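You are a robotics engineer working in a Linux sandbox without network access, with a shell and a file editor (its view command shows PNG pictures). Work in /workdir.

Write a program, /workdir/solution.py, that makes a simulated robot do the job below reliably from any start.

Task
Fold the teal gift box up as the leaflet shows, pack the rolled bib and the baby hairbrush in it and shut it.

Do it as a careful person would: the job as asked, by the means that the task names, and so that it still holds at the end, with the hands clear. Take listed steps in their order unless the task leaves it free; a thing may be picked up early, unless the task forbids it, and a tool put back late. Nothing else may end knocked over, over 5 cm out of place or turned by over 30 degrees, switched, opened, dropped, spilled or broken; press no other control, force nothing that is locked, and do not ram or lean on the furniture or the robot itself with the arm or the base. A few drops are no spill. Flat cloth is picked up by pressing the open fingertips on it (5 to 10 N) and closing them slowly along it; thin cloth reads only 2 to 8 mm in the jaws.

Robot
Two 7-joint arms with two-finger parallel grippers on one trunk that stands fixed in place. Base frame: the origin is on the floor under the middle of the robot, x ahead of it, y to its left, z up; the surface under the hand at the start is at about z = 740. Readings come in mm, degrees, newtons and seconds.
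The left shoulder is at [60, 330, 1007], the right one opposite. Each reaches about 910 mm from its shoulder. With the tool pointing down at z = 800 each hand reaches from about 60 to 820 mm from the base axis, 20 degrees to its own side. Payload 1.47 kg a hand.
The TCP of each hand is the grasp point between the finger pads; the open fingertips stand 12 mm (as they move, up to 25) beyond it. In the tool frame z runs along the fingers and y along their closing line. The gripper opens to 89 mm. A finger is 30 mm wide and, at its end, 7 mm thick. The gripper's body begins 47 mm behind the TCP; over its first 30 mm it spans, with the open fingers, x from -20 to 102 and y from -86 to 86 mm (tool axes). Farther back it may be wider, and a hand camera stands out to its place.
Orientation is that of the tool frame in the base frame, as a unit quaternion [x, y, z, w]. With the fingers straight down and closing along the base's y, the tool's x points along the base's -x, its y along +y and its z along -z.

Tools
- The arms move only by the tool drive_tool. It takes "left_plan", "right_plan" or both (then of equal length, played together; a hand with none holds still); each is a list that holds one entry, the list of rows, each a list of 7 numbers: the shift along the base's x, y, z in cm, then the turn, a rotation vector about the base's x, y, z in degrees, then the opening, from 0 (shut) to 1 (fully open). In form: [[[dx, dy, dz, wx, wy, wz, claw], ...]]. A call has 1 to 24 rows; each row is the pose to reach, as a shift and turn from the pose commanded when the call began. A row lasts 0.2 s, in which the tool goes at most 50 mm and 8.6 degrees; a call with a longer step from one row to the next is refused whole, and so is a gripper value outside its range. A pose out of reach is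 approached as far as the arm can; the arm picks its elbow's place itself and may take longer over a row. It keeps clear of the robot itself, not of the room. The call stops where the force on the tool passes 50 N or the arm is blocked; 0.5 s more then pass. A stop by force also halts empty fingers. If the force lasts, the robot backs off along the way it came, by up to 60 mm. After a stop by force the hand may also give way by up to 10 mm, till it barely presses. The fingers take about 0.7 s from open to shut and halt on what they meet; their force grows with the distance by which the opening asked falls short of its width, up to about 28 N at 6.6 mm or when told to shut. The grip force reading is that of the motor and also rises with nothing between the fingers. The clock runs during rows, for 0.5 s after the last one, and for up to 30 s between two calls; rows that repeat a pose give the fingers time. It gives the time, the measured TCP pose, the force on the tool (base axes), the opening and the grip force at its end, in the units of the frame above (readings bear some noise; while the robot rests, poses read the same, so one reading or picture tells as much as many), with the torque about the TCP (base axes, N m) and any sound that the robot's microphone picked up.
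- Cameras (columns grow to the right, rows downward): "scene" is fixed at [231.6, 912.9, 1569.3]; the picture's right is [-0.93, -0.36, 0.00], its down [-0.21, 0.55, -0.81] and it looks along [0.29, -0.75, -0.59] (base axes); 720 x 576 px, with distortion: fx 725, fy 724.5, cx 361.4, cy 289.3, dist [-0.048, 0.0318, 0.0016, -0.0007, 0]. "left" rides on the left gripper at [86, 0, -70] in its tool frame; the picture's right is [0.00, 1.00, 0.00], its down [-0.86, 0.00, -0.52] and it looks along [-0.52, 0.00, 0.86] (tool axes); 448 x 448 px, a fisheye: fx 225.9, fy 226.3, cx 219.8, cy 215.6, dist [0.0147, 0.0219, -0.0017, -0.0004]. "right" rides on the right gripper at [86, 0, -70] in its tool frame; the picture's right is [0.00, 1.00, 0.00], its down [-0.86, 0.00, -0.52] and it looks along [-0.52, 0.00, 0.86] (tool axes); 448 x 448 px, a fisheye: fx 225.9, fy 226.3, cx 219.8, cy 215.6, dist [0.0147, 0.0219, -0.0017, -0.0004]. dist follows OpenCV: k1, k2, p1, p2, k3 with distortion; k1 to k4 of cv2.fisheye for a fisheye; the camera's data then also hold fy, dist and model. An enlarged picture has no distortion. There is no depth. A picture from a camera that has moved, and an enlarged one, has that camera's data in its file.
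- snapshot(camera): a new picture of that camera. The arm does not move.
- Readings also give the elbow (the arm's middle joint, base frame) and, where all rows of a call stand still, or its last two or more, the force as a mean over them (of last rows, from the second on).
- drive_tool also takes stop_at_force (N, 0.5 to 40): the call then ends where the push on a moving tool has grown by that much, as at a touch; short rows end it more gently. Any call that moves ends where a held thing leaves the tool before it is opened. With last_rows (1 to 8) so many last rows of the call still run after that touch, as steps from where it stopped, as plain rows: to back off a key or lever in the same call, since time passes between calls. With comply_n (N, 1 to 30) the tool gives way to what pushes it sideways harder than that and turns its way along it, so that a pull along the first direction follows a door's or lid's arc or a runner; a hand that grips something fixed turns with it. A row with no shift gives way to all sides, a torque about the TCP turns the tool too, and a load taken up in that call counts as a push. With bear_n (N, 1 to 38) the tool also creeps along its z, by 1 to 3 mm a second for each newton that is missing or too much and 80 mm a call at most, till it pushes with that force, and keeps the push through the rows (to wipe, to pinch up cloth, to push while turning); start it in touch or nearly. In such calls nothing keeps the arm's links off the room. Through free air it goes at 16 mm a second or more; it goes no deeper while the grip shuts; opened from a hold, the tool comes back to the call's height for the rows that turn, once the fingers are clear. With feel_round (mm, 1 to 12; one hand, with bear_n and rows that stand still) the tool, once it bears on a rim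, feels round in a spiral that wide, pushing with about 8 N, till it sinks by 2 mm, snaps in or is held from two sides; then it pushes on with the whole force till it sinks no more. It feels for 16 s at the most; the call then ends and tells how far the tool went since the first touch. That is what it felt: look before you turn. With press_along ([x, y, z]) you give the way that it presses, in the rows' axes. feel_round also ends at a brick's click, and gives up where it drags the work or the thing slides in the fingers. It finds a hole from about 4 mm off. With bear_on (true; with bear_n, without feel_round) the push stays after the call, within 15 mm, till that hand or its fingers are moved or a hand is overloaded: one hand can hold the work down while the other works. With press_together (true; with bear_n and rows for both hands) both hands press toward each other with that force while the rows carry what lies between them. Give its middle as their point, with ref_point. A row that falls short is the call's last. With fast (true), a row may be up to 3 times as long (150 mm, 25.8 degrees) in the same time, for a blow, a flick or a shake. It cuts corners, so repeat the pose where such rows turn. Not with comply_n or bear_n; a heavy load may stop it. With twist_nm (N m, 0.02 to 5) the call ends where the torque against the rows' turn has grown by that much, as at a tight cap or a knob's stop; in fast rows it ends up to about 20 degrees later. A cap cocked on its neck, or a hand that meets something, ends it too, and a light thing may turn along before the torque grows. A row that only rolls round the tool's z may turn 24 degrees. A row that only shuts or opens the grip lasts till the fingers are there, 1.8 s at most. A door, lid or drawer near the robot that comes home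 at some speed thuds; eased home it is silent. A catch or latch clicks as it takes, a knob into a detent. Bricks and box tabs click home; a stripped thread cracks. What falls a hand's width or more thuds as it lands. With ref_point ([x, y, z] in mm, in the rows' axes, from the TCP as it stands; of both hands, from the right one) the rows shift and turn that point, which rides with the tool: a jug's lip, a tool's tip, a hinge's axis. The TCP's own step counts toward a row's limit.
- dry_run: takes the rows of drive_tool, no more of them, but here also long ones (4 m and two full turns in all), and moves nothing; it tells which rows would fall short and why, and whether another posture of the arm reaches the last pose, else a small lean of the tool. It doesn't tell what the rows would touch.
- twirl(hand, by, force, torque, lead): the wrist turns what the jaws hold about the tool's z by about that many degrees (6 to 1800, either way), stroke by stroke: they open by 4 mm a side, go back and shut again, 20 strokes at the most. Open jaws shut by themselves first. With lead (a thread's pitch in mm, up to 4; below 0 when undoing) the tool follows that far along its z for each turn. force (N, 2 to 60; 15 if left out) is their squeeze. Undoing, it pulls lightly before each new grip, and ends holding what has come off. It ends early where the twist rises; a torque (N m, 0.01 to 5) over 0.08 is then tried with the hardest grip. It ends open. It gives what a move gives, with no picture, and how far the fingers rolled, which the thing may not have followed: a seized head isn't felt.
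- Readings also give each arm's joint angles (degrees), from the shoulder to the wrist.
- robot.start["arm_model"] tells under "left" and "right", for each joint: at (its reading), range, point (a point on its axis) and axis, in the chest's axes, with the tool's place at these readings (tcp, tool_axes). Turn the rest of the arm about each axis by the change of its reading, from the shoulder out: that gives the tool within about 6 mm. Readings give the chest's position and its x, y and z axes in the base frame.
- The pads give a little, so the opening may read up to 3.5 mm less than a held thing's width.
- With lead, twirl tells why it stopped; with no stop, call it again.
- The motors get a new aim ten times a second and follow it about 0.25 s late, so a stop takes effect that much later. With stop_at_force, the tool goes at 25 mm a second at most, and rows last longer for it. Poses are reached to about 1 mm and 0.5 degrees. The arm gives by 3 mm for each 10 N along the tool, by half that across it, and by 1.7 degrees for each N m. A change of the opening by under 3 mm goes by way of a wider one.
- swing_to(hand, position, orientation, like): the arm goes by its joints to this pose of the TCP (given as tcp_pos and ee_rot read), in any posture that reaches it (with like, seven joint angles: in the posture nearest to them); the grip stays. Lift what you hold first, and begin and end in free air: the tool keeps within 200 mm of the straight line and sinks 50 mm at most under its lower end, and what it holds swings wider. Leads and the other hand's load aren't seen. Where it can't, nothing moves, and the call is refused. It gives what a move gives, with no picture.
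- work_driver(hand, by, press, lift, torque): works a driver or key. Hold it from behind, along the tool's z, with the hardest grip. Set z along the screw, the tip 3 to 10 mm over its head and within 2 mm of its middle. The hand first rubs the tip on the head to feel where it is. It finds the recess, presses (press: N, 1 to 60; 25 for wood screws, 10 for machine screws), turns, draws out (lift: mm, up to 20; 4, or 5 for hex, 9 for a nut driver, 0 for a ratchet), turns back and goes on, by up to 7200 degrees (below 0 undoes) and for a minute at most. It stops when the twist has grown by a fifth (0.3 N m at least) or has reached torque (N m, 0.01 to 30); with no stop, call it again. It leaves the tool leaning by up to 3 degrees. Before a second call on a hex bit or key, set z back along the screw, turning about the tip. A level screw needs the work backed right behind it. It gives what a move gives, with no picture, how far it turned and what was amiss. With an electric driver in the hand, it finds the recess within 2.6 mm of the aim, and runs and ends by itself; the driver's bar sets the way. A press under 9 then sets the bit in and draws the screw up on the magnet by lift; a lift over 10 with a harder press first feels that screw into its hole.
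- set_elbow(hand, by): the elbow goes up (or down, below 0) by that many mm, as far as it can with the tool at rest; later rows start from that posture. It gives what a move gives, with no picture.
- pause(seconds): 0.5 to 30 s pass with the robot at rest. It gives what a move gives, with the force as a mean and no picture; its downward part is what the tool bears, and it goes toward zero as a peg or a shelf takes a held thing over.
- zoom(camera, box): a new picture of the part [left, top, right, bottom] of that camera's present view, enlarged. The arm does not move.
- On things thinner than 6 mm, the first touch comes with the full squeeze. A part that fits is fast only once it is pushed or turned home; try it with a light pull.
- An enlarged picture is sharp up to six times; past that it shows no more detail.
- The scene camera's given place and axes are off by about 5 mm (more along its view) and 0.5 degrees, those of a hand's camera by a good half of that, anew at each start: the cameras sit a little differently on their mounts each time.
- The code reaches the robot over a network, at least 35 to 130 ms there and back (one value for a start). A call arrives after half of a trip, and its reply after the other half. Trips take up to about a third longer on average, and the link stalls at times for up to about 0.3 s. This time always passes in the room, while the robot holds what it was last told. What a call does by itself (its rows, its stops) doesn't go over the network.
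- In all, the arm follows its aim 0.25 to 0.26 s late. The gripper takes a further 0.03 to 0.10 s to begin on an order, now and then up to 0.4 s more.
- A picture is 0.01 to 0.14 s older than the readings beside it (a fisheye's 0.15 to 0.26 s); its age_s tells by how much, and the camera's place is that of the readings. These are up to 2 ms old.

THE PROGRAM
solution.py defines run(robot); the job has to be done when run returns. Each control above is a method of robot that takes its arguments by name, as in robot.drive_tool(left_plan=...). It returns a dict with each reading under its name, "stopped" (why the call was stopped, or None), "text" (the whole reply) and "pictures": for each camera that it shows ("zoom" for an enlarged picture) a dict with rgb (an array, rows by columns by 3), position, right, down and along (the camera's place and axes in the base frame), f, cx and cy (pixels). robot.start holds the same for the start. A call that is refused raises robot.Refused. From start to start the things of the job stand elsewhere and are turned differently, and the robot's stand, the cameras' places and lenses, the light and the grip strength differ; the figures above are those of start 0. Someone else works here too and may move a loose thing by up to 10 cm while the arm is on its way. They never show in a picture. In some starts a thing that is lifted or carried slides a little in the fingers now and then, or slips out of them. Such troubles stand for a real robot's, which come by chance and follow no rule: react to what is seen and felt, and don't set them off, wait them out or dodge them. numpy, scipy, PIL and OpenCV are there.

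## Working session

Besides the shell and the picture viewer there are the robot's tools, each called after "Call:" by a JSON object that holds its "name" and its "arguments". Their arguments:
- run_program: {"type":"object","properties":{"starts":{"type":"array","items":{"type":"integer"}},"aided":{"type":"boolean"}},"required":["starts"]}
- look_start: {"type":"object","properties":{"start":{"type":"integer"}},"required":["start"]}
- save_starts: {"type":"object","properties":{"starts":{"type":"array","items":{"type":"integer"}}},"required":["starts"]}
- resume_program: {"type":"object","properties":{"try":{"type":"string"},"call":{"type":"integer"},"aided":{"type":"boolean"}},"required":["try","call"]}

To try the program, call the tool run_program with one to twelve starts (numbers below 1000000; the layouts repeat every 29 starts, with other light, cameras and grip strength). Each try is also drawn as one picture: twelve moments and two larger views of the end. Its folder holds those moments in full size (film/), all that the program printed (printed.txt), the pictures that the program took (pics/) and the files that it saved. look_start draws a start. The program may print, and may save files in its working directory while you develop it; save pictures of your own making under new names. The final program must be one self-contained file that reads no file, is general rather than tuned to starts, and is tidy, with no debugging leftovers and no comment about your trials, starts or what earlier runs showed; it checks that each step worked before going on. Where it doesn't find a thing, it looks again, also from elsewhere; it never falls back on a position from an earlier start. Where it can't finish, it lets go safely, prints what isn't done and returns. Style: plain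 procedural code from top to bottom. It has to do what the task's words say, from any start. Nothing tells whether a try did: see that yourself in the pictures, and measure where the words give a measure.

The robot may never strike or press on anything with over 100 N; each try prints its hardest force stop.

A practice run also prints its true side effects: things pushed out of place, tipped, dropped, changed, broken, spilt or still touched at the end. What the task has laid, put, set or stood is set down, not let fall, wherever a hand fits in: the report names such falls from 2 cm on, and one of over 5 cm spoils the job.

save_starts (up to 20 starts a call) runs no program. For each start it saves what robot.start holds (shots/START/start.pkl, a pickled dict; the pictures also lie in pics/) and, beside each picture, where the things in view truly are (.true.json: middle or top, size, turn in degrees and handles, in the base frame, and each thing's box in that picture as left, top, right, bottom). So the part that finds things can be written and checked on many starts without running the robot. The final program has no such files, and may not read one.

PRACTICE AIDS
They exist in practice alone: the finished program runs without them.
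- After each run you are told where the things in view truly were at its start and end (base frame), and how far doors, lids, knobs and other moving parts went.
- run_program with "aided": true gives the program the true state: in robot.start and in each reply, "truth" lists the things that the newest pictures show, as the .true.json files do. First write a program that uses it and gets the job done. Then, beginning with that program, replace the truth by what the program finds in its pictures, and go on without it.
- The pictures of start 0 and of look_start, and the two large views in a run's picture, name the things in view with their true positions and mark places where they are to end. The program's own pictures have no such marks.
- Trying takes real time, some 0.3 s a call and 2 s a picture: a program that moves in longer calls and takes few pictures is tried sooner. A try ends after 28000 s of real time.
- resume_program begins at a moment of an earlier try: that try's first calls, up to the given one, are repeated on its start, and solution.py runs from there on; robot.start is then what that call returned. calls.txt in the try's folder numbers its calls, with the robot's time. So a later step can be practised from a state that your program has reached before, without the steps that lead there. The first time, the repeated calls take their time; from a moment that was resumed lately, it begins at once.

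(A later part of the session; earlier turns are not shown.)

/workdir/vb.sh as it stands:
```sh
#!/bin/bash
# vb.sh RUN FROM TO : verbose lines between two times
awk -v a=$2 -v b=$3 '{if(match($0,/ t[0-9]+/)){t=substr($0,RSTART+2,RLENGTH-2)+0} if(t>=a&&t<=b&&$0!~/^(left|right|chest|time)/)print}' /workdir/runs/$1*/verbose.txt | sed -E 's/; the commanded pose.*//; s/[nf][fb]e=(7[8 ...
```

```bash
cd /workdir && ./vb.sh 054_start5 270 392 150 | grep -v "^  see"; grep -i -n "heard\|click" runs/054_start5/verbose.txt | head -5
```

```text
curl_inner_wall:1122 t271|F 0.8 -145.7 55.1 F 1 -3 2|L -0.3 35.8 8.5 F 0 3 46 |box -0 2 1 y-0.1 t0 fw=10 wt=58 iw=22 ns=80 fs=79 
curl_inner_wall:1123 t273|F 0.3 -120.7 39.8 F -0 -1 2|L -0.3 35.7 8.6 F -1 2 47 |box -0 2 1 y-0.1 t0 wt=104 iw=20 ns=80 fs=79 
curl_inner_wall:1124 t275|F -0.0 -102.2 16.1 F -0 1 3|L -0.3 35.7 8.6 F -2 3 47 |box -0 2 1 y-0.1 t0 wt=146 iw=19 ns=80 nfe=96 fs=79 ffe=96 
curl_inner_wall:1126 t284|F 1.6 -170.3 95.0 F -0 1 -0|L -0.4 35.7 8.6 F 1 1 46 |box -0 2 1 y-0.1 t0 wt=86 iw=9 ns=80 fs=79 
inspect:947 t287|F -0.9 -41.2 220.5 F 0 0 -0|L -0.4 35.7 8.6 F -0 2 48 |box -0 2 1 y-0.1 t0 wt=86 iw=9 ns=80 fs=79 
== 9 fold the front wall up and lock it t286.7 |box -2 1 1 y-0.0 t0 wt=86 iw=9 ns=80 fs=79 
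lock_front:1162 t290|F -0.6 -129.4 169.5 F 1 0 1|L -2.1 35.1 8.6 F -0 2 48 |box -2 1 1 y-0.0 t0 wt=86 iw=9 ns=80 fs=79 
straighten_side:1137 t293|F -119.1 -50.6 37.9 F -0 1 -0|L -2.1 35.1 8.6 F -0 1 48 |box -2 1 1 y-0.0 t0 wt=86 iw=9 ns=85 fs=79 
straighten_side:1138 t294|F -113.2 -50.0 37.5 F -3 0 1|L -2.1 35.1 8.6 F 0 0 47 |box -2 1 1 y-0.0 t0 wt=86 iw=9 ns=92 fs=79 
straighten_side:1139 t296|F -133.3 -49.0 89.8 F 0 -0 1|L -2.1 35.1 8.6 F 0 0 46 |box -2 1 1 y-0.0 t0 wt=86 iw=9 ns=83 fs=79 
straighten_side:1137 t298|F 119.2 -50.2 37.6 F 0 0 -0|L -2.1 35.1 8.6 F 0 1 48 |box -2 1 1 y-0.0 t0 wt=86 iw=9 ns=83 fs=81 
straighten_side:1138 t300|F 112.1 -50.2 38.4 F 1 1 0|L -2.1 35.1 8.6 F -0 1 47 |box -2 1 1 y-0.0 t0 wt=86 iw=9 ns=83 fs=89 
straighten_side:1139 t301|F 133.1 -51.1 90.8 F 0 -1 -1|L -2.1 35.1 8.6 F -0 1 48 |box -2 1 1 y-0.0 t0 wt=86 iw=9 ns=83 fs=84 
lock_front:1167 t303|F 0.6 -128.9 33.0 F -1 0 -0 w50.3|L -2.1 35.1 8.6 F 1 2 47 |box -2 1 1 y-0.0 t0 wt=86 iw=9 ns=83 fs=84 
lock_front:1168 t305|F 0.2 -129.1 33.3 F -0 -3 1 w2.8|L -2.1 35.1 8.6 F -0 1 48 |box -2 1 1 y-0.0 t0 wt=83 iw=7 ns=83 fs=84 
lock_front:1169 t307|F 0.0 -106.0 65.1 F 1 -2 -4 w2.8|L -2.1 35.0 8.6 F -0 1 47 |box -2 1 1 y-0.0 t0 fw=40 wt=65 iw=6 ns=83 fs=84 
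lock_front:1170 t308|F 0.2 -119.8 51.8 F -0 -2 -1 w2.8|L -2.1 35.1 8.6 F 0 1 48 |box -2 1 1 y-0.0 t0 fw=21 wt=74 iw=6 ns=83 fs=84 
lock_front:1171 t309|F 0.0 -109.3 44.4 F 0 0 -1 w88.2|L -2.1 35.0 8.6 F 1 1 47 |box -2 1 1 y-0.0 t0 fw=17 wt=74 iw=7 ns=83 fs=84 
lock_front:1172 t311|F -0.4 -94.5 15.8 F 0 -0 0 w88.2|L -2.1 35.0 8.6 F -1 1 48 |box -2 1 1 y-0.0 t0 fw=12 wt=80 iw=7 ns=83 fs=84 
lock_front:1175 t314|F 1.9 -50.2 65.4 F 1 -4 -0 w89.0|L -2.1 35.1 8.6 F 1 2 48 |box -2 1 1 y-0.0 t0 fw=73 wt=78 iw=8 ns=81 fs=81 
lock_front:1177 t316|F 0.0 -62.6 56.2 F 2 -1 2 w48.5|L -2.1 35.1 8.6 F 1 1 47 |box -2 1 1 y-0.0 t0 fw=81 wt=74 iw=10 ns=83 nfe=92 fs=83 ffe=92 
lock_front:1180 t317|F -1.1 -63.4 43.7 F 1 -1 1 w45.7|L -2.1 35.1 8.6 F 1 1 46 |box -2 1 1 y-0.0 t0 fw=78 wt=92 iw=13 ns=90 fs=90 
   ! stopped in row 3 (right hand): the held thing left the tool
lock_front:1180 t319|F -0.2 -62.9 43.9 F -2 -3 5 w44.5|L -1.2 35.7 9.5 F -2 1 4 |box -2 1 1 y-0.0 t0 fw=78 wt=90 iw=17 ns=90 fs=90 
lock_front:1180 t320|F -0.2 -62.5 42.2 F -2 -2 11 w44.5|L -1.0 35.4 8.6 F 2 2 26 |box -2 1 1 y-0.0 t0 fw=78 wt=87 iw=22 ns=90 fs=90 
lock_front:1180 t321|F 0.0 -60.7 36.8 F -3 -0 13 w43.7|L -1.0 35.4 8.6 F 2 2 26 |box -2 1 1 y-0.0 t0 fw=80 wt=70 iw=52 ns=90 fs=90 
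   ! stopped in row 4 (right hand): the held thing left the tool
lock_front:1180 t322|F -0.5 -62.2 22.6 F 0 0 1 w37.5|L -1.5 35.4 9.3 F -0 0 2 |box -1 -3 1 y-0.0 t0 fw=88 wt=96 iw=39 ns=90 fs=90 
lock_front:1180 t323|F -1.5 -63.4 22.6 F 0 2 1 w37.5|L -1.1 35.2 8.7 F 1 0 25 |box 0 -3 1 y-0.0 t0 fw=88 wt=96 iw=40 ns=90 fs=90 
lock_front:1180 t325|F -2.1 -66.1 12.3 F 1 -1 2 w30.7|L -1.1 35.2 8.7 F -0 0 24 |box 0 -3 1 y-0.0 t0 fw=89 wt=97 iw=56 ns=90 fs=90 
lock_front:1185 t327|F -1.2 -67.7 10.4 F 0 2 1 w30.7|L -1.1 35.2 8.7 F 0 0 25 |box 0 -3 1 y-0.0 t0 fw=89 wt=98 iw=58 ns=90 fs=90 
lock_front:1186 t328|F -0.1 -68.1 7.4 F 1 3 2 w30.7|L -1.1 35.2 8.7 F -0 0 25 |box 0 -3 1 y-0.0 t0 fw=89 wt=98 iw=60 ns=90 fs=90 
lock_front:1187 t329|F -0.3 -71.9 6.8 F -2 -2 4 w18.8|L -1.1 35.1 8.7 F 0 -1 25 |box 0 -3 1 y-0.0 t0 fw=89 wt=77 iw=92 ns=89 fs=89 
lock_front:1185 t331|F -0.5 -68.7 10.5 F -0 -0 -0 w30.4|L -1.1 35.2 8.7 F 1 -1 24 |box 0 -3 1 y-0.0 t0 fw=90 wt=70 iw=106 ns=88 fs=88 
lock_front:1186 t332|F -0.2 -68.6 6.5 F -0 1 0 w30.4|L -1.1 35.2 8.7 F 1 0 26 |box 0 -3 1 y-0.0 t0 fw=90 wt=70 iw=106 ns=88 fs=88 
lock_front:1187 t334|F -0.2 -76.2 5.6 F 0 -6 1 w8.8|L -1.0 35.3 8.7 F 1 0 25 |box 0 -3 1 y-0.0 t0 fw=90 wt=72 iw=108 ns=88 fs=88 
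lock_front:1190 t335|F -0.2 -76.1 5.6 F 2 -2 -0 w8.8|L -1.0 35.3 8.7 F 1 1 24 |box 0 -3 1 y-0.0 t0 fw=90 wt=73 iw=107 ns=88 fs=88 
   ! heard: click, click
lock_front:1191 t336|F -0.6 -74.1 8.9 F -0 0 0 w45.6|L -1.0 35.3 8.7 F -0 2 24 |box 0 -3 1 y-0.0 t0 fw=90 wt=82 iw=97 ns=89 fs=89 
lock_front:1192 t338|F -1.4 -100.4 170.2 F -0 0 1|L -1.0 35.3 8.7 F -0 1 25 |box 0 -3 1 y-0.0 t0 fw=90 wt=82 iw=97 ns=89 fs=89 
inspect:947 t342|F 0.1 -40.1 221.6 F 0 -1 -1|L -1.0 35.3 8.7 F 0 1 24 |box 0 -3 1 y-0.0 t0 fw=90 wt=82 iw=97 ns=89 fs=89 
# Could not fold the front wall up and lock it: the tabs did not click into their slots
back_off:1341 t343|F 1.5 -37.1 221.3 F 0 1 -0|L -0.2 38.5 9.1 F 0 0 2 |box 1 0 1 y0.0 t0 fw=90 wt=82 iw=97 ns=89 fs=89 
back_off:1356 t345|F 0.1 -126.8 225.1 F -0 1 0|L 0.1 37.8 8.9 F 1 1 3 |box 1 0 1 y0.0 t0 fw=90 wt=82 iw=97 ns=89 fs=89 
back_off:1356 t348|F 0.3 -126.6 225.3 F -0 -0 0|L 2.6 127.8 226.3 F -0 0 -0 |box 1 0 1 y0.0 t0 fw=90 wt=82 iw=97 ns=89 fs=89 
pin:967 t350|F 0.2 -39.9 220.3 F 0 -0 -0|L -0.6 34.5 116.3 F 0 0 0 |box 1 0 1 y0.0 t0 fw=90 wt=82 iw=97 ns=89 fs=89 
inspect:947 t351|F 0.3 -39.8 220.3 F 0 1 -1|L -0.6 34.6 116.4 F 0 -0 0 |box 1 0 1 y0.0 t0 fw=90 wt=82 iw=97 ns=89 fs=89 
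pin:971 t353|F 0.7 -39.4 220.3 F 1 1 0|L -0.2 35.5 14.6 F 0 0 -0 |box 1 1 1 y0.1 t0 fw=90 wt=82 iw=97 ns=89 fs=89 
pin:972 t354|F 0.2 -39.3 220.6 F -0 0 -0|L 0.4 34.9 8.8 F -1 1 23 |box 1 1 1 y0.1 t0 fw=90 wt=82 iw=97 ns=89 fs=89 
inspect:947 t356|F -0.5 -40.6 219.6 F -1 -0 -0|L 0.4 34.9 8.8 F -0 -1 25 |box 1 1 1 y0.1 t0 fw=90 wt=82 iw=97 ns=89 fs=89 
lock_front:1162 t360|F -0.5 -130.4 171.0 F 1 -0 0|L -0.3 34.3 8.8 F -1 1 24 |box 1 -1 1 y0.1 t0 fw=90 wt=82 iw=97 ns=89 fs=89 
lock_front:1174 t362|F 1.5 -60.2 58.1 F 1 0 -0 w88.8|L -0.3 34.3 8.8 F -0 1 24 |box 1 -1 1 y0.1 t0 fw=90 wt=82 iw=97 ns=89 fs=89 
lock_front:1175 t363|F 0.4 -48.3 64.1 F -0 -0 1 w88.8|L -0.3 34.3 8.8 F -0 0 24 |box 1 -1 1 y0.1 t0 fw=90 wt=82 iw=97 ns=89 fs=89 
lock_front:1177 t365|F 0.5 -62.7 55.0 F 1 -0 0 w48.2|L -0.3 34.3 8.8 F -0 1 24 |box 1 -1 1 y0.1 t0 fw=90 wt=83 iw=96 ns=89 fs=89 
lock_front:1180 t366|F -0.1 -64.2 42.6 F -1 -0 0 w45.6|L -0.3 34.3 8.8 F 0 0 24 |box 1 -1 1 y0.1 t0 fw=90 wt=83 iw=96 ns=89 fs=89 
lock_front:1180 t368|F 0.1 -63.6 36.9 F 0 0 0 w43.4|L -0.3 34.3 8.8 F 0 1 24 |box 1 -1 1 y0.1 t0 fw=90 wt=83 iw=96 ns=89 fs=89 
lock_front:1180 t369|F -0.1 -62.8 30.1 F -1 -0 0 w41.8|L -0.3 34.3 8.8 F 1 2 24 |box 1 -1 1 y0.1 t0 fw=90 wt=83 iw=96 ns=89 fs=89 
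lock_front:1180 t370|F -0.3 -62.5 20.1 F -1 -1 -0 w37.2|L -0.3 34.3 8.8 F -1 1 24 |box 1 -1 1 y0.1 t0 fw=90 wt=83 iw=96 ns=89 fs=89 
lock_front:1180 t372|F -0.4 -64.9 11.2 F 0 1 0 w31.1|L -0.3 34.3 8.8 F 1 1 24 |box 1 -1 1 y0.1 t0 fw=90 wt=83 iw=96 ns=89 fs=89 
lock_front:1185 t373|F 0.7 -67.8 9.3 F 0 -1 1 w30.5|L -0.3 34.3 8.8 F -0 1 23 |box 1 -1 1 y0.1 t0 fw=90 wt=83 iw=96 ns=89 fs=89 
lock_front:1186 t374|F 0.9 -67.6 4.3 F -0 -1 -1 w30.5|L -0.3 34.3 8.8 F 1 1 24 |box 1 -1 1 y0.1 t0 fw=90 wt=83 iw=96 ns=89 fs=89 
lock_front:1187 t375|F 1.0 -73.8 4.1 F 1 -6 2 w9.1|L -0.3 34.2 8.8 F -1 1 23 |box 1 -1 1 y0.1 t0 fw=90 wt=84 iw=97 ns=89 fs=89 
lock_front:1190 t376|F 1.1 -73.8 4.0 F 0 -3 2 w9.1|L -0.3 34.3 8.8 F 0 1 23 |box 1 -1 1 y0.1 t0 fw=90 wt=84 iw=97 ns=89 fs=89 
lock_front:1191 t378|F 0.3 -72.8 7.5 F 1 1 -0 w45.2|L -0.2 34.3 8.8 F -0 0 24 |box 1 -1 1 y0.1 t0 fw=90 wt=84 iw=95 ns=89 fs=89 
lock_front:1192 t380|F 0.1 -101.5 169.1 F 1 1 0|L -0.2 34.3 8.8 F -0 0 24 |box 1 -1 1 y0.1 t0 fw=90 wt=84 iw=95 ns=89 fs=89 
inspect:947 t383|F 0.9 -38.7 220.2 F 0 1 0|L -0.3 34.2 8.8 F -0 0 24 |box 1 -1 1 y0.1 t0 fw=90 wt=84 iw=95 ns=89 fs=89 
# Could not fold the front wall up and lock it: the tabs did not click into their slots
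back_off:1341 t385|F 0.2 -39.0 220.2 F -1 0 0|L -0.4 33.9 9.3 F -1 1 3 |box 0 -1 1 y-0.1 t0 fw=90 wt=84 iw=95 ns=89 fs=89 
back_off:1356 t386|F -1.4 -128.9 226.0 F 1 -1 0|L -0.4 33.8 9.3 F -0 -0 3 |box 0 -1 1 y-0.1 t0 fw=90 wt=84 iw=95 ns=89 fs=89 
back_off:1356 t389|F -1.1 -128.9 225.9 F -0 -0 -1|L 0.6 124.3 229.1 F 0 1 0 |box 0 -1 1 y-0.1 t0 fw=90 wt=84 iw=95 ns=89 fs=89 
pin:967 t391|F -0.3 -40.7 220.0 F -0 1 0|L 0.7 34.8 114.8 F 1 -0 0 |box 0 -1 1 y-0.1 t0 fw=90 wt=84 iw=95 ns=89 fs=89 
221:   ! heard: click, click
226:# Could not fold the front wall up and lock it: the tabs did not click into their slots
254:# Could not fold the front wall up and lock it: the tabs did not click into their slots
```

```bash
cd /workdir && ./vb.sh 054_start4 268 400 150
```

```text
curl_inner_wall:1120 t269|F -0.7 -183.8 39.3 F -2 -7 3|L -0.9 36.5 8.5 F -1 4 46 |box -1 1 1 y0.3 t0 fw=4 wt=28 iw=17 ns=82 fs=78 
curl_inner_wall:1122 t272|F -0.3 -146.3 53.8 F -0 -4 1|L -0.8 36.5 8.5 F -2 5 46 |box -1 1 1 y0.3 t0 fw=9 wt=65 iw=16 ns=82 fs=78 
curl_inner_wall:1123 t274|F -0.6 -120.2 37.8 F 1 -2 3|L -0.9 36.5 8.5 F 0 3 47 |box -1 1 1 y0.3 t0 wt=113 iw=14 ns=82 fs=78 
curl_inner_wall:1124 t276|F -1.2 -103.1 14.0 F 1 -1 5|L -0.9 36.5 8.5 F 0 2 47 |box -1 1 1 y0.3 t0 wt=153 iw=13 ns=82 nfe=98 fs=78 ffe=98 
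curl_inner_wall:1126 t285|F -1.7 -172.5 96.1 F 0 0 0|L -0.8 36.4 8.5 F -1 2 47 |box -1 1 1 y0.3 t0 wt=91 iw=5 ns=82 fs=78 
inspect:947 t287|F 0.1 -36.8 218.3 F -1 -1 0|L -0.8 36.4 8.5 F -0 3 48 |box -1 1 1 y0.3 t0 wt=91 iw=5 ns=82 fs=78 
  see(curl_inner_wall) t287 [554.   -7.9  -1.9] n286 mis 5/2761 err 1.0 0.1 y0.1 fs=79/78 ns=84/82 wt=80/91
== 9 fold the front wall up and lock it t287.3 |box -1 -0 1 y-0.1 t0 wt=91 iw=5 ns=82 fs=78 
lock_front:1162 t291|F 1.0 -130.8 168.8 F -0 1 0|L -1.0 35.3 8.5 F -1 3 47 |box -1 -0 1 y-0.1 t0 wt=91 iw=5 ns=82 fs=78 
straighten_side:1137 t294|F -119.3 -51.8 39.3 F 1 0 0|L -1.0 35.3 8.5 F -1 2 48 |box -1 -0 1 y-0.1 t0 wt=91 iw=5 ns=85 fs=78 
straighten_side:1138 t296|F -112.2 -48.4 38.2 F -1 -1 0|L -1.0 35.3 8.5 F -1 1 48 |box -1 -0 1 y-0.1 t0 wt=91 iw=5 ns=92 fs=78 
straighten_side:1139 t297|F -132.5 -50.0 89.8 F -0 0 -0|L -1.1 35.2 8.5 F -1 2 47 |box -1 -0 1 y-0.1 t0 wt=91 iw=5 ns=85 fs=78 
straighten_side:1137 t300|F 118.0 -48.2 38.8 F -1 -1 -0|L -1.1 35.2 8.5 F -1 1 47 |box -1 -0 1 y-0.1 t0 wt=91 iw=5 ns=85 fs=84 
straighten_side:1138 t302|F 112.6 -50.7 37.3 F 1 0 -1|L -1.0 35.2 8.5 F -0 2 47 |box -1 -0 1 y-0.1 t0 wt=91 iw=5 ns=85 fs=90 
straighten_side:1139 t303|F 134.1 -50.5 89.8 F 1 0 -1|L -1.0 35.2 8.5 F -2 2 49 |box -1 -0 1 y-0.1 t0 wt=91 iw=5 ns=85 fs=83 
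lock_front:1167 t305|F 1.7 -129.1 34.4 F 0 1 -0 w50.4|L -1.0 35.2 8.5 F -1 2 48 |box -1 -0 1 y-0.1 t0 wt=91 iw=5 ns=85 fs=83 
lock_front:1168 t306|F 1.0 -130.0 33.9 F -0 -2 -0 w3.3|L -1.0 35.2 8.5 F -1 2 47 |box -1 -0 1 y-0.1 t0 wt=87 iw=3 ns=85 fs=83 
lock_front:1169 t309|F 1.0 -107.7 64.8 F 4 -1 -2 w2.7|L -1.0 35.2 8.5 F -1 1 46 |box -1 -0 1 y-0.1 t0 fw=38 wt=70 iw=2 ns=85 fs=83 
lock_front:1170 t310|F 1.2 -121.0 51.5 F 2 -3 1 w2.7|L -1.0 35.2 8.5 F -1 2 48 |box -1 -0 1 y-0.1 t0 fw=20 wt=79 iw=2 ns=85 fs=83 
lock_front:1171 t311|F -0.4 -110.5 43.5 F 1 -0 -0 w88.0|L -1.1 35.1 8.5 F -0 1 47 |box -1 -0 1 y-0.1 t0 fw=16 wt=81 iw=4 ns=85 fs=83 
lock_front:1172 t314|F 0.1 -94.4 15.0 F 2 0 1 w88.0|L -1.1 35.1 8.5 F -1 2 47 |box -1 -0 1 y-0.1 t0 fw=12 wt=87 iw=4 ns=85 fs=83 
lock_front:1175 t317|F 0.5 -51.6 64.1 F 3 -4 -2 w88.7|L -1.1 35.2 8.5 F -1 2 47 |box -1 -0 1 y-0.1 t0 fw=74 wt=83 iw=4 ns=83 nfe=88 fs=82 ffe=91 
lock_front:1177 t319|F -0.2 -62.9 55.2 F 2 -2 2 w48.8|L -1.1 35.2 8.5 F -1 1 48 |box -1 -0 1 y-0.1 t0 fw=82 wt=77 iw=6 ns=85 nfe=91 fs=84 ffe=94 
lock_front:1180 t321|F -1.6 -63.4 43.7 F 0 -1 2 w46.4|L -1.1 35.2 8.5 F -1 2 48 |box -1 -0 1 y-0.1 t0 fw=80 wt=95 iw=8 ns=90 fs=90 ffe=91 
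lock_front:1180 t322|F -1.3 -62.6 41.7 F -4 -2 11 w46.0|L -1.1 35.2 8.5 F -0 2 47 |box -1 -0 1 y-0.1 t0 fw=80 wt=90 iw=18 ns=90 fs=90 ffe=91 
lock_front:1180 t323|F -1.1 -61.4 35.2 F -3 -2 11 w43.5|L -1.1 35.2 8.5 F -1 3 46 |box -1 -0 1 y-0.1 t0 fw=82 wt=78 iw=43 ns=90 fs=91 ffe=92 
   ! stopped in row 4 (right hand): the held thing left the tool
lock_front:1180 t325|F -1.6 -60.6 21.7 F -1 0 2 w39.3|L -0.0 35.6 9.4 F -1 1 3 |box -1 -1 1 y-0.1 t0 fw=88 wt=97 iw=38 ns=90 fs=90 
   ! stopped in row 1 (right hand): the held thing left the tool
lock_front:1180 t326|F -1.4 -61.7 21.9 F -0 1 1 w37.9|L -0.1 35.4 9.4 F -1 1 3 |box -1 -2 1 y-0.1 t0 fw=88 wt=97 iw=39 ns=90 fs=90 
lock_front:1180 t327|F -1.4 -61.8 21.7 F -1 2 2 w37.9|L -0.0 35.3 8.7 F 0 2 25 |box -1 -2 1 y-0.1 t0 fw=88 wt=97 iw=39 ns=90 fs=90 
lock_front:1180 t328|F -1.0 -64.6 12.7 F -1 2 3 w31.7|L -0.0 35.4 8.7 F 1 1 25 |box -1 -2 1 y-0.1 t0 fw=89 wt=98 iw=54 ns=90 fs=90 
   ! stopped in row 3 (right hand): the held thing left the tool
lock_front:1185 t329|F -0.5 -66.8 11.1 F 0 0 0 w30.7|L -0.4 35.7 9.3 F -1 -1 2 |box -1 -4 1 y-0.1 t0 fw=89 wt=98 iw=56 ns=90 fs=90 
lock_front:1185 t330|F -0.3 -66.6 11.1 F -1 1 4 w31.5|L -0.2 35.6 8.7 F -3 3 26 |box -1 -4 1 y-0.1 t0 fw=89 wt=98 iw=55 ns=90 fs=90 
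lock_front:1186 t331|F 0.9 -66.6 6.7 F -1 1 2 w30.8|L -0.3 35.6 8.7 F -3 2 27 |box -1 -4 1 y-0.1 t0 fw=89 wt=98 iw=58 ns=90 fs=90 
lock_front:1187 t333|F 1.1 -68.8 6.4 F -1 -0 5 w26.7|L -0.3 35.5 8.7 F -1 2 27 |box -1 -4 1 y-0.1 t0 fw=89 wt=96 iw=64 ns=90 fs=90 
lock_front:1185 t335|F 0.4 -67.3 10.6 F -1 2 0 w30.2|L -0.3 35.4 8.7 F -3 2 27 |box -1 -4 1 y-0.1 t0 fw=89 wt=97 iw=57 ns=90 fs=90 
lock_front:1186 t336|F 1.1 -68.1 7.2 F 1 1 1 w30.2|L -0.3 35.4 8.7 F -2 3 27 |box -1 -4 1 y-0.1 t0 fw=89 wt=98 iw=59 ns=90 fs=90 
lock_front:1187 t338|F 0.4 -68.9 6.8 F 2 3 1 w26.3|L -0.3 35.4 8.7 F -3 2 28 |box -1 -4 1 y-0.1 t0 fw=89 wt=96 iw=64 ns=90 fs=90 
lock_front:1185 t340|F -0.2 -67.6 11.9 F 1 2 -0 w30.6|L -0.3 35.3 8.7 F -2 2 28 |box -1 -4 1 y-0.1 t0 fw=89 wt=97 iw=57 ns=90 fs=90 
lock_front:1186 t340|F 0.3 -68.2 8.1 F -0 2 1 w30.6|L -0.3 35.3 8.7 F -2 3 27 |box -1 -4 1 y-0.1 t0 fw=89 wt=98 iw=59 ns=90 fs=90 
lock_front:1187 t342|F 0.3 -69.2 6.6 F -1 1 2 w26.2|L -0.1 35.3 8.7 F -3 2 28 |box -1 -4 1 y-0.1 t0 fw=89 wt=96 iw=64 ns=90 fs=90 
lock_front:1190 t344|F 0.3 -69.3 6.6 F 0 5 4 w26.1|L -0.1 35.2 8.7 F -2 2 27 |box -1 -4 1 y-0.1 t0 fw=89 wt=95 iw=65 ns=90 fs=90 
lock_front:1191 t345|F 0.7 -73.5 8.3 F -1 2 -0 w45.6|L -0.1 35.2 8.7 F -2 2 27 |box -1 -4 1 y-0.1 t0 fw=89 wt=97 iw=57 ns=90 fs=90 
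lock_front:1192 t347|F -0.4 -98.5 171.2 F 0 1 0|L -0.1 35.1 8.7 F -1 2 26 |box -1 -4 1 y-0.1 t0 fw=52 wt=79 iw=33 ns=87 nfe=85 fs=87 ffe=85 
inspect:947 t350|F 0.8 -42.0 221.0 F 1 0 -0|L -0.1 35.1 8.7 F -3 2 27 |box -1 -4 1 y-0.1 t0 fw=52 wt=79 iw=33 ns=87 nfe=85 fs=87 ffe=85 
  see(lock_front) t350 [553.7 -11.4  -1.8] n258 mis 7/2548 err 0.7 0.7 y0.2 fs=88/87 fw=48/52 ns=88/87
# Could not fold the front wall up and lock it: the tabs did not click into their slots
back_off:1341 t352|F 1.3 -38.4 220.7 F -0 -0 0|L 0.2 38.5 9.2 F -0 2 4 |box -1 -1 1 y-0.2 t0 fw=52 wt=79 iw=33 ns=87 nfe=85 fs=87 ffe=85 
back_off:1356 t354|F 4.6 -126.8 224.5 F -0 0 -0|L 0.5 38.0 9.2 F -0 1 4 |box 0 -2 1 y-0.2 t0 fw=52 wt=79 iw=33 ns=87 nfe=85 fs=87 ffe=85 
back_off:1356 t357|F 4.6 -127.5 224.9 F -1 -0 1|L -2.6 126.6 227.0 F -0 -0 -0 |box -1 -2 1 y-0.2 t0 fw=52 wt=79 iw=33 ns=87 nfe=85 fs=87 ffe=85 
pin:967 t359|F -0.0 -41.0 219.8 F -0 -0 -2|L 1.4 34.8 117.7 F -1 -1 -1 |box -1 -2 1 y-0.2 t0 fw=52 wt=79 iw=33 ns=87 nfe=85 fs=87 ffe=85 
inspect:947 t360|F -0.2 -40.2 220.1 F -0 -0 -1|L 1.5 35.0 117.9 F -1 0 0 |box -1 -2 1 y-0.2 t0 fw=52 wt=79 iw=33 ns=87 nfe=85 fs=87 ffe=85 
  see(pin) t360 [553.6 -12.6  -2. ] n296 mis 1/3021 err 0.6 0.5 y0.0 fs=87/87 fw=49/52 ns=88/87
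pin:971 t362|F -0.0 -39.0 220.1 F 1 -0 1|L -3.1 35.9 12.0 F -1 0 1 |box -1 -0 1 y-0.0 t0 fw=52 wt=79 iw=33 ns=87 nfe=85 fs=87 ffe=85 
pin:972 t364|F -0.4 -39.0 220.4 F -0 0 0|L 0.6 34.4 8.9 F -2 0 26 |box 0 -0 1 y-0.0 t0 fw=52 wt=79 iw=33 ns=87 nfe=85 fs=87 ffe=85 
inspect:947 t365|F -0.6 -39.8 220.6 F -0 -0 0|L 0.6 34.4 8.9 F -3 -0 26 |box 1 -0 1 y-0.0 t0 fw=52 wt=79 iw=33 ns=87 nfe=85 fs=87 ffe=85 
  see(pin) t365 [554.1 -12.4  -2. ] n244 mis 6/2478 err -0.9 0.5 y0.0 fs=87/87 fw=48/52 ns=88/87
lock_front:1162 t369|F -0.8 -130.3 169.8 F 0 -0 -2|L 0.2 34.3 8.9 F -3 1 26 |box 1 -1 1 y-0.0 t0 fw=52 wt=79 iw=33 ns=87 nfe=85 fs=87 ffe=85 
lock_front:1174 t372|F 1.0 -72.9 40.5 F 1 0 -0 w88.0|L 0.2 34.3 8.9 F -2 0 26 |box 1 -1 1 y-0.0 t0 fw=52 wt=79 iw=33 ns=87 nfe=85 fs=87 ffe=85 
lock_front:1175 t374|F 1.6 -50.3 65.6 F -0 -2 -0 w89.0|L 0.2 34.3 8.9 F -3 -0 26 |box 1 -1 1 y-0.0 t0 fw=76 wt=73 iw=32 ns=86 nfe=91 fs=86 ffe=96 
lock_front:1177 t376|F 0.5 -63.5 56.4 F -0 -0 -0 w48.5|L 0.3 34.3 8.9 F -3 -0 26 |box 1 -1 1 y-0.0 t0 fw=84 wt=73 iw=31 ns=86 fs=86 
lock_front:1180 t377|F 0.7 -65.5 44.8 F 1 -0 1 w46.3|L 0.3 34.3 8.9 F -3 1 26 |box 1 -1 1 y-0.0 t0 fw=77 wt=74 iw=33 ns=87 nfe=88 fs=87 ffe=88 
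lock_front:1180 t378|F -0.4 -63.3 38.7 F -1 1 4 w44.4|L 0.3 34.3 8.9 F -2 -0 26 |box 1 -1 1 y-0.0 t0 fw=78 wt=75 iw=41 ns=90 fs=90 
lock_front:1180 t380|F 0.7 -62.8 35.8 F -3 -1 9 w43.2|L 0.4 34.3 8.9 F -2 1 25 |box 1 -1 1 y-0.0 t0 fw=80 wt=65 iw=58 ns=90 fs=90 
   ! stopped in row 4 (right hand): the held thing left the tool
lock_front:1180 t381|F 1.2 -63.8 25.8 F 2 -2 1 w38.1|L 0.7 34.7 9.6 F -1 1 3 |box 3 -3 2 y-0.0 t0 fw=87 wt=84 iw=51 ns=90 fs=90 
lock_front:1180 t382|F 0.6 -63.2 24.5 F 4 -3 0 w38.3|L 0.5 34.8 8.6 F 1 1 27 |box 3 -3 1 y-0.0 t0 fw=88 wt=88 iw=46 ns=90 fs=90 
lock_front:1180 t384|F -1.6 -65.2 14.1 F -0 -4 3 w33.1|L 0.5 34.8 8.6 F 1 0 27 |box 3 -3 1 y-0.0 t0 fw=89 wt=97 iw=52 ns=90 fs=90 
   ! stopped in row 3 (right hand): the held thing left the tool
lock_front:1185 t386|F -0.9 -66.7 12.3 F -0 0 1 w30.7|L 0.1 34.9 9.2 F -1 1 2 |box 3 -3 1 y-0.0 t0 fw=89 wt=97 iw=56 ns=90 fs=90 
lock_front:1185 t387|F 0.2 -66.8 11.6 F -1 -1 2 w30.5|L 0.4 34.7 8.7 F 1 -1 24 |box 3 -3 1 y-0.0 t0 fw=89 wt=97 iw=56 ns=90 fs=90 
lock_front:1186 t388|F 0.4 -66.8 6.1 F 1 1 1 w30.5|L 0.4 34.7 8.7 F 1 -1 24 |box 3 -3 1 y-0.0 t0 fw=89 wt=97 iw=59 ns=90 fs=90 
lock_front:1187 t389|F 0.3 -68.9 5.3 F 1 3 1 w26.4|L 0.4 34.7 8.7 F 1 -1 23 |box 3 -3 1 y-0.0 t0 fw=89 wt=94 iw=67 ns=90 fs=90 
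lock_front:1185 t391|F 0.3 -66.8 10.1 F -0 1 2 w30.7|L 0.4 34.7 8.7 F 2 -2 23 |box 3 -3 1 y-0.0 t0 fw=89 wt=97 iw=57 ns=90 fs=90 
lock_front:1186 t392|F 0.5 -67.1 5.1 F 0 1 1 w30.7|L 0.3 34.7 8.7 F 3 -1 24 |box 3 -3 1 y-0.0 t0 fw=89 wt=97 iw=59 ns=90 fs=90 
lock_front:1187 t394|F 0.6 -68.7 4.3 F 2 2 0 w26.2|L 0.3 34.7 8.7 F 1 -2 24 |box 3 -3 1 y-0.0 t0 fw=89 wt=94 iw=67 ns=90 fs=90 
lock_front:1185 t395|F 0.4 -67.6 10.3 F -1 2 0 w31.0|L 0.3 34.7 8.7 F 1 -1 24 |box 3 -3 1 y-0.0 t0 fw=89 wt=97 iw=58 ns=90 fs=90 
lock_front:1186 t396|F 0.3 -67.0 6.5 F -0 2 2 w30.6|L 0.3 34.7 8.7 F 2 -2 23 |box 3 -3 1 y-0.0 t0 fw=89 wt=97 iw=59 ns=90 fs=90 
lock_front:1187 t398|F 0.5 -69.0 5.6 F -1 1 3 w25.8|L 0.3 34.7 8.7 F 1 -1 24 |box 3 -3 1 y-0.0 t0 fw=89 wt=94 iw=66 ns=90 fs=90 
lock_front:1190 t399|F 0.5 -69.2 5.6 F 2 4 3 w25.8|L 0.3 34.7 8.7 F 2 -1 24 |box 3 -3 1 y-0.0 t0 fw=89 wt=93 iw=68 ns=90 fs=90 
```

```bash
cd /workdir && grep -h "held " runs/054_start[345]/verbose.txt | grep -o "^carry.* g[0-9]*" | sed 's/.*|held//' | tr '\n' ';'; echo; grep "see(lock" runs/054_start[35]/log.txt | cut -c1-150; ./vb.sh 054_start5 246 270 130 | cut -c1-135; ./vb.sh 054_start8 200 222 130; grep -m1 -A3 "blocked" runs/054_start8/verbose.txt | cut -c1-300
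```

```text
 20 -260 24 t1 g27; 20 -260 81 t1 g28; 27 411 24 t0 g28; 28 410 81 t0 g28; -117 301 24 t0 g20; -116 303 80 t6 g19; 288 287 25 t1 g28; 287 287 80 t1 g28;
runs/054_start3/log.txt:  see(lock_front) t263 [558.2  47.7  -1.5] n374 mis 2/1891 err -0.8 0.3 y0.5 fs=89/89 fw=89/90 ns=89/89
runs/054_start5/log.txt:  see(lock_front) t342 [566.9 -62.4   1. ] n190 mis 7/2005 err -1.1 -0.4 y-0.0 fs=88/89 fw=70/90 ns=90/89
runs/054_start5/log.txt:  see(lock_front) t383 [567.8 -62.1   1.1] n188 mis 3/1964 err -0.2 0.9 y0.1 fs=89/89 fw=91/90 ns=90/89
inspect:947 t246|F 0.1 -40.4 219.5 F -0 -0 -1|L -0.3 35.6 116.5 F -1 1 -1 |box -1 0 1 y0.0 t0 ns=80 fs=79 
  see(pin) t246 [566. -60.   1.] n458 mis 0/3997 err -0.0 -2.0 y0.0 fs=79/79 ns=81/80
pin:971 t247|F 1.0 -38.4 219.5 F -0 -0 -1|L 0.6 34.0 14.6 F 1 0 -0 |box 0 2 1 y-0.0 t0 ns=80 fs=79 
pin:972 t249|F 0.7 -38.4 219.7 F -0 -0 0|L -0.3 35.8 8.9 F 2 -1 23 |box 0 2 1 y-0.0 t0 ns=80 fs=79 
inspect:947 t250|F -0.8 -40.1 219.9 F -0 0 1|L -0.3 35.8 8.9 F 3 -1 22 |box 0 2 1 y-0.0 t0 ns=80 fs=79 
  see(pin) t250 [566.2 -60.    1.1] n448 mis 2/3481 err 0.1 -2.0 y0.1 fs=79/79 ns=81/80
lift_edge:993 t253|F 0.7 -209.1 2.6 F 0 -0 1|L -0.4 35.7 8.9 F 1 0 22 |box -0 2 1 y-0.1 t0 ns=80 fs=79 
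lift_edge:995 t255|F -0.3 -200.6 -0.0 F -0 -1 1|L -0.5 35.7 8.9 F 1 -0 23 |box -0 2 1 y-0.1 t0 ns=80 fs=79 
lift_edge:997 t256|F -0.3 -200.6 0.1 F -1 -6 3|L -0.3 35.7 8.7 F 0 6 23 |box -0 2 1 y-0.1 t0 ns=80 fs=79 
lift_edge:999 t258|F -0.4 -200.6 0.2 F -1 -12 3|L -0.3 35.6 8.6 F 0 7 23 |box -0 2 1 y-0.1 t0 ns=80 fs=79 
lift_edge:1009 t261|F -0.8 -195.0 27.2 F -0 -13 3|L -0.3 35.7 8.6 F 1 8 23 |box -0 2 1 y-0.1 t0 fw=2 wt=12 iw=12 ns=80 fs=79 
lift_edge:1009 t263|F -0.5 -188.3 35.9 F 1 -12 6|L -0.3 35.7 8.6 F -0 8 23 |box -0 2 1 y-0.1 t0 wt=20 iw=21 ns=80 fs=79 
lift_edge:1013 t265|F -1.1 -217.0 3.9 F -0 -0 -1|L -0.4 35.8 8.9 F 2 -1 22 |box -0 2 1 y-0.1 t0 wt=5 iw=6 ns=80 fs=79 
curl_inner_wall:1120 t268|F 0.2 -183.3 40.2 F -2 -6 2|L -0.3 35.8 8.5 F 1 3 47 |box -0 2 1 y-0.1 t0 fw=8 wt=20 iw=19 ns=80 fs=79 
sweep_ear:1081 t200|F -0.8 -6.4 8.8 F -1 0 26|L -66.0 106.3 83.1 F -0 -1 0 |box 1 -0 1 y0.5 t0 ns=82 fs=79 
inspect:947 t202|F -0.8 -6.4 8.8 F 0 0 25|L 0.8 70.0 223.2 F 0 -1 -0 |box 1 -0 1 y0.5 t0 ns=82 fs=79 
  see(fold_ear) t202 [554.4 -38.3   1.5] n410 mis 5/4026 err -0.6 -0.3 y-0.5 fs=78/79 /80 ns=83/82
== 8 crease the top of the front wall t201.9 |box 1 0 1 y0.5 t0 ns=82 fs=79 
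unpin:958 t204|F -2.4 -8.2 88.1 F -0 0 -0|L 1.1 70.5 222.8 F 1 -0 1 |box -0 -1 2 y0.5 t0 ns=82 fs=79 
pin:967 t206|F -1.9 -8.0 88.3 F -1 -0 1|L -0.8 35.9 116.5 F -0 -1 0 |box -0 -1 2 y0.5 t0 ns=82 fs=79 
pin:967 t208|F 1.1 -41.4 218.8 F -0 1 0|L -0.8 36.0 116.0 F -0 0 1 |box -0 -1 2 y0.5 t0 ns=82 fs=79 
inspect:947 t210|F 0.2 -39.2 220.2 F 1 0 -1|L -0.7 36.0 116.0 F -0 -1 -0 |box -0 -1 2 y0.5 t0 ns=82 fs=79 
  see(pin) t210 [554.3 -40.    1.7] n510 mis 0/4245 err 0.3 -1.0 y-0.3 fs=78/79 ns=82/82
pin:971 t211|F -0.2 -37.3 220.2 F -0 0 0|L 0.0 35.2 12.4 F 1 1 0 |box -0 1 2 y0.3 t0 ns=82 fs=79 
pin:972 t213|F -0.4 -37.2 220.5 F 0 1 -0|L -0.5 34.9 8.6 F -3 2 28 |box 1 1 1 y0.3 t0 ns=82 fs=79 
inspect:947 t215|F -0.8 -39.4 220.9 F -0 -0 0|L -0.5 34.9 8.6 F -3 1 28 |box 1 1 1 y0.3 t0 ns=82 fs=79 
  see(pin) t215 [555.1 -40.8   1.6] n506 mis 3/3670 err 0.1 -1.8 y-0.4 fs=79/79 ns=82/82
lift_edge:993 t217|F 0.7 -209.8 5.5 F 0 0 -1|L -1.4 35.7 8.6 F -2 2 27 |box -0 2 1 y0.4 t0 ns=82 fs=79 
lift_edge:995 t218|F -1.0 -201.4 -0.0 F -1 -3 5|L -1.3 35.7 8.6 F -2 2 26 |box -0 2 1 y0.4 t0 ns=82 fs=79 
lift_edge:997 t220|F -0.5 -200.7 0.2 F -2 -7 7|L -1.2 35.7 8.5 F -2 5 24 |box -0 2 1 y0.4 t0 ns=82 fs=79 
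lift_edge:999 t222|F -0.6 -200.7 0.3 F -3 -14 7|L -1.2 35.6 8.5 F -1 10 25 |box -0 2 1 y0.4 t0 ns=82 fs=79 
   ! stopped in row 5 (left hand): the arm was blocked; the commanded pose is now the measured one
time_s: 108.3
left_tcp_pos: [560.3, -24.1, 771.4]
left_ee_rot: [0.678, 0.701, -0.144, 0.17]
```

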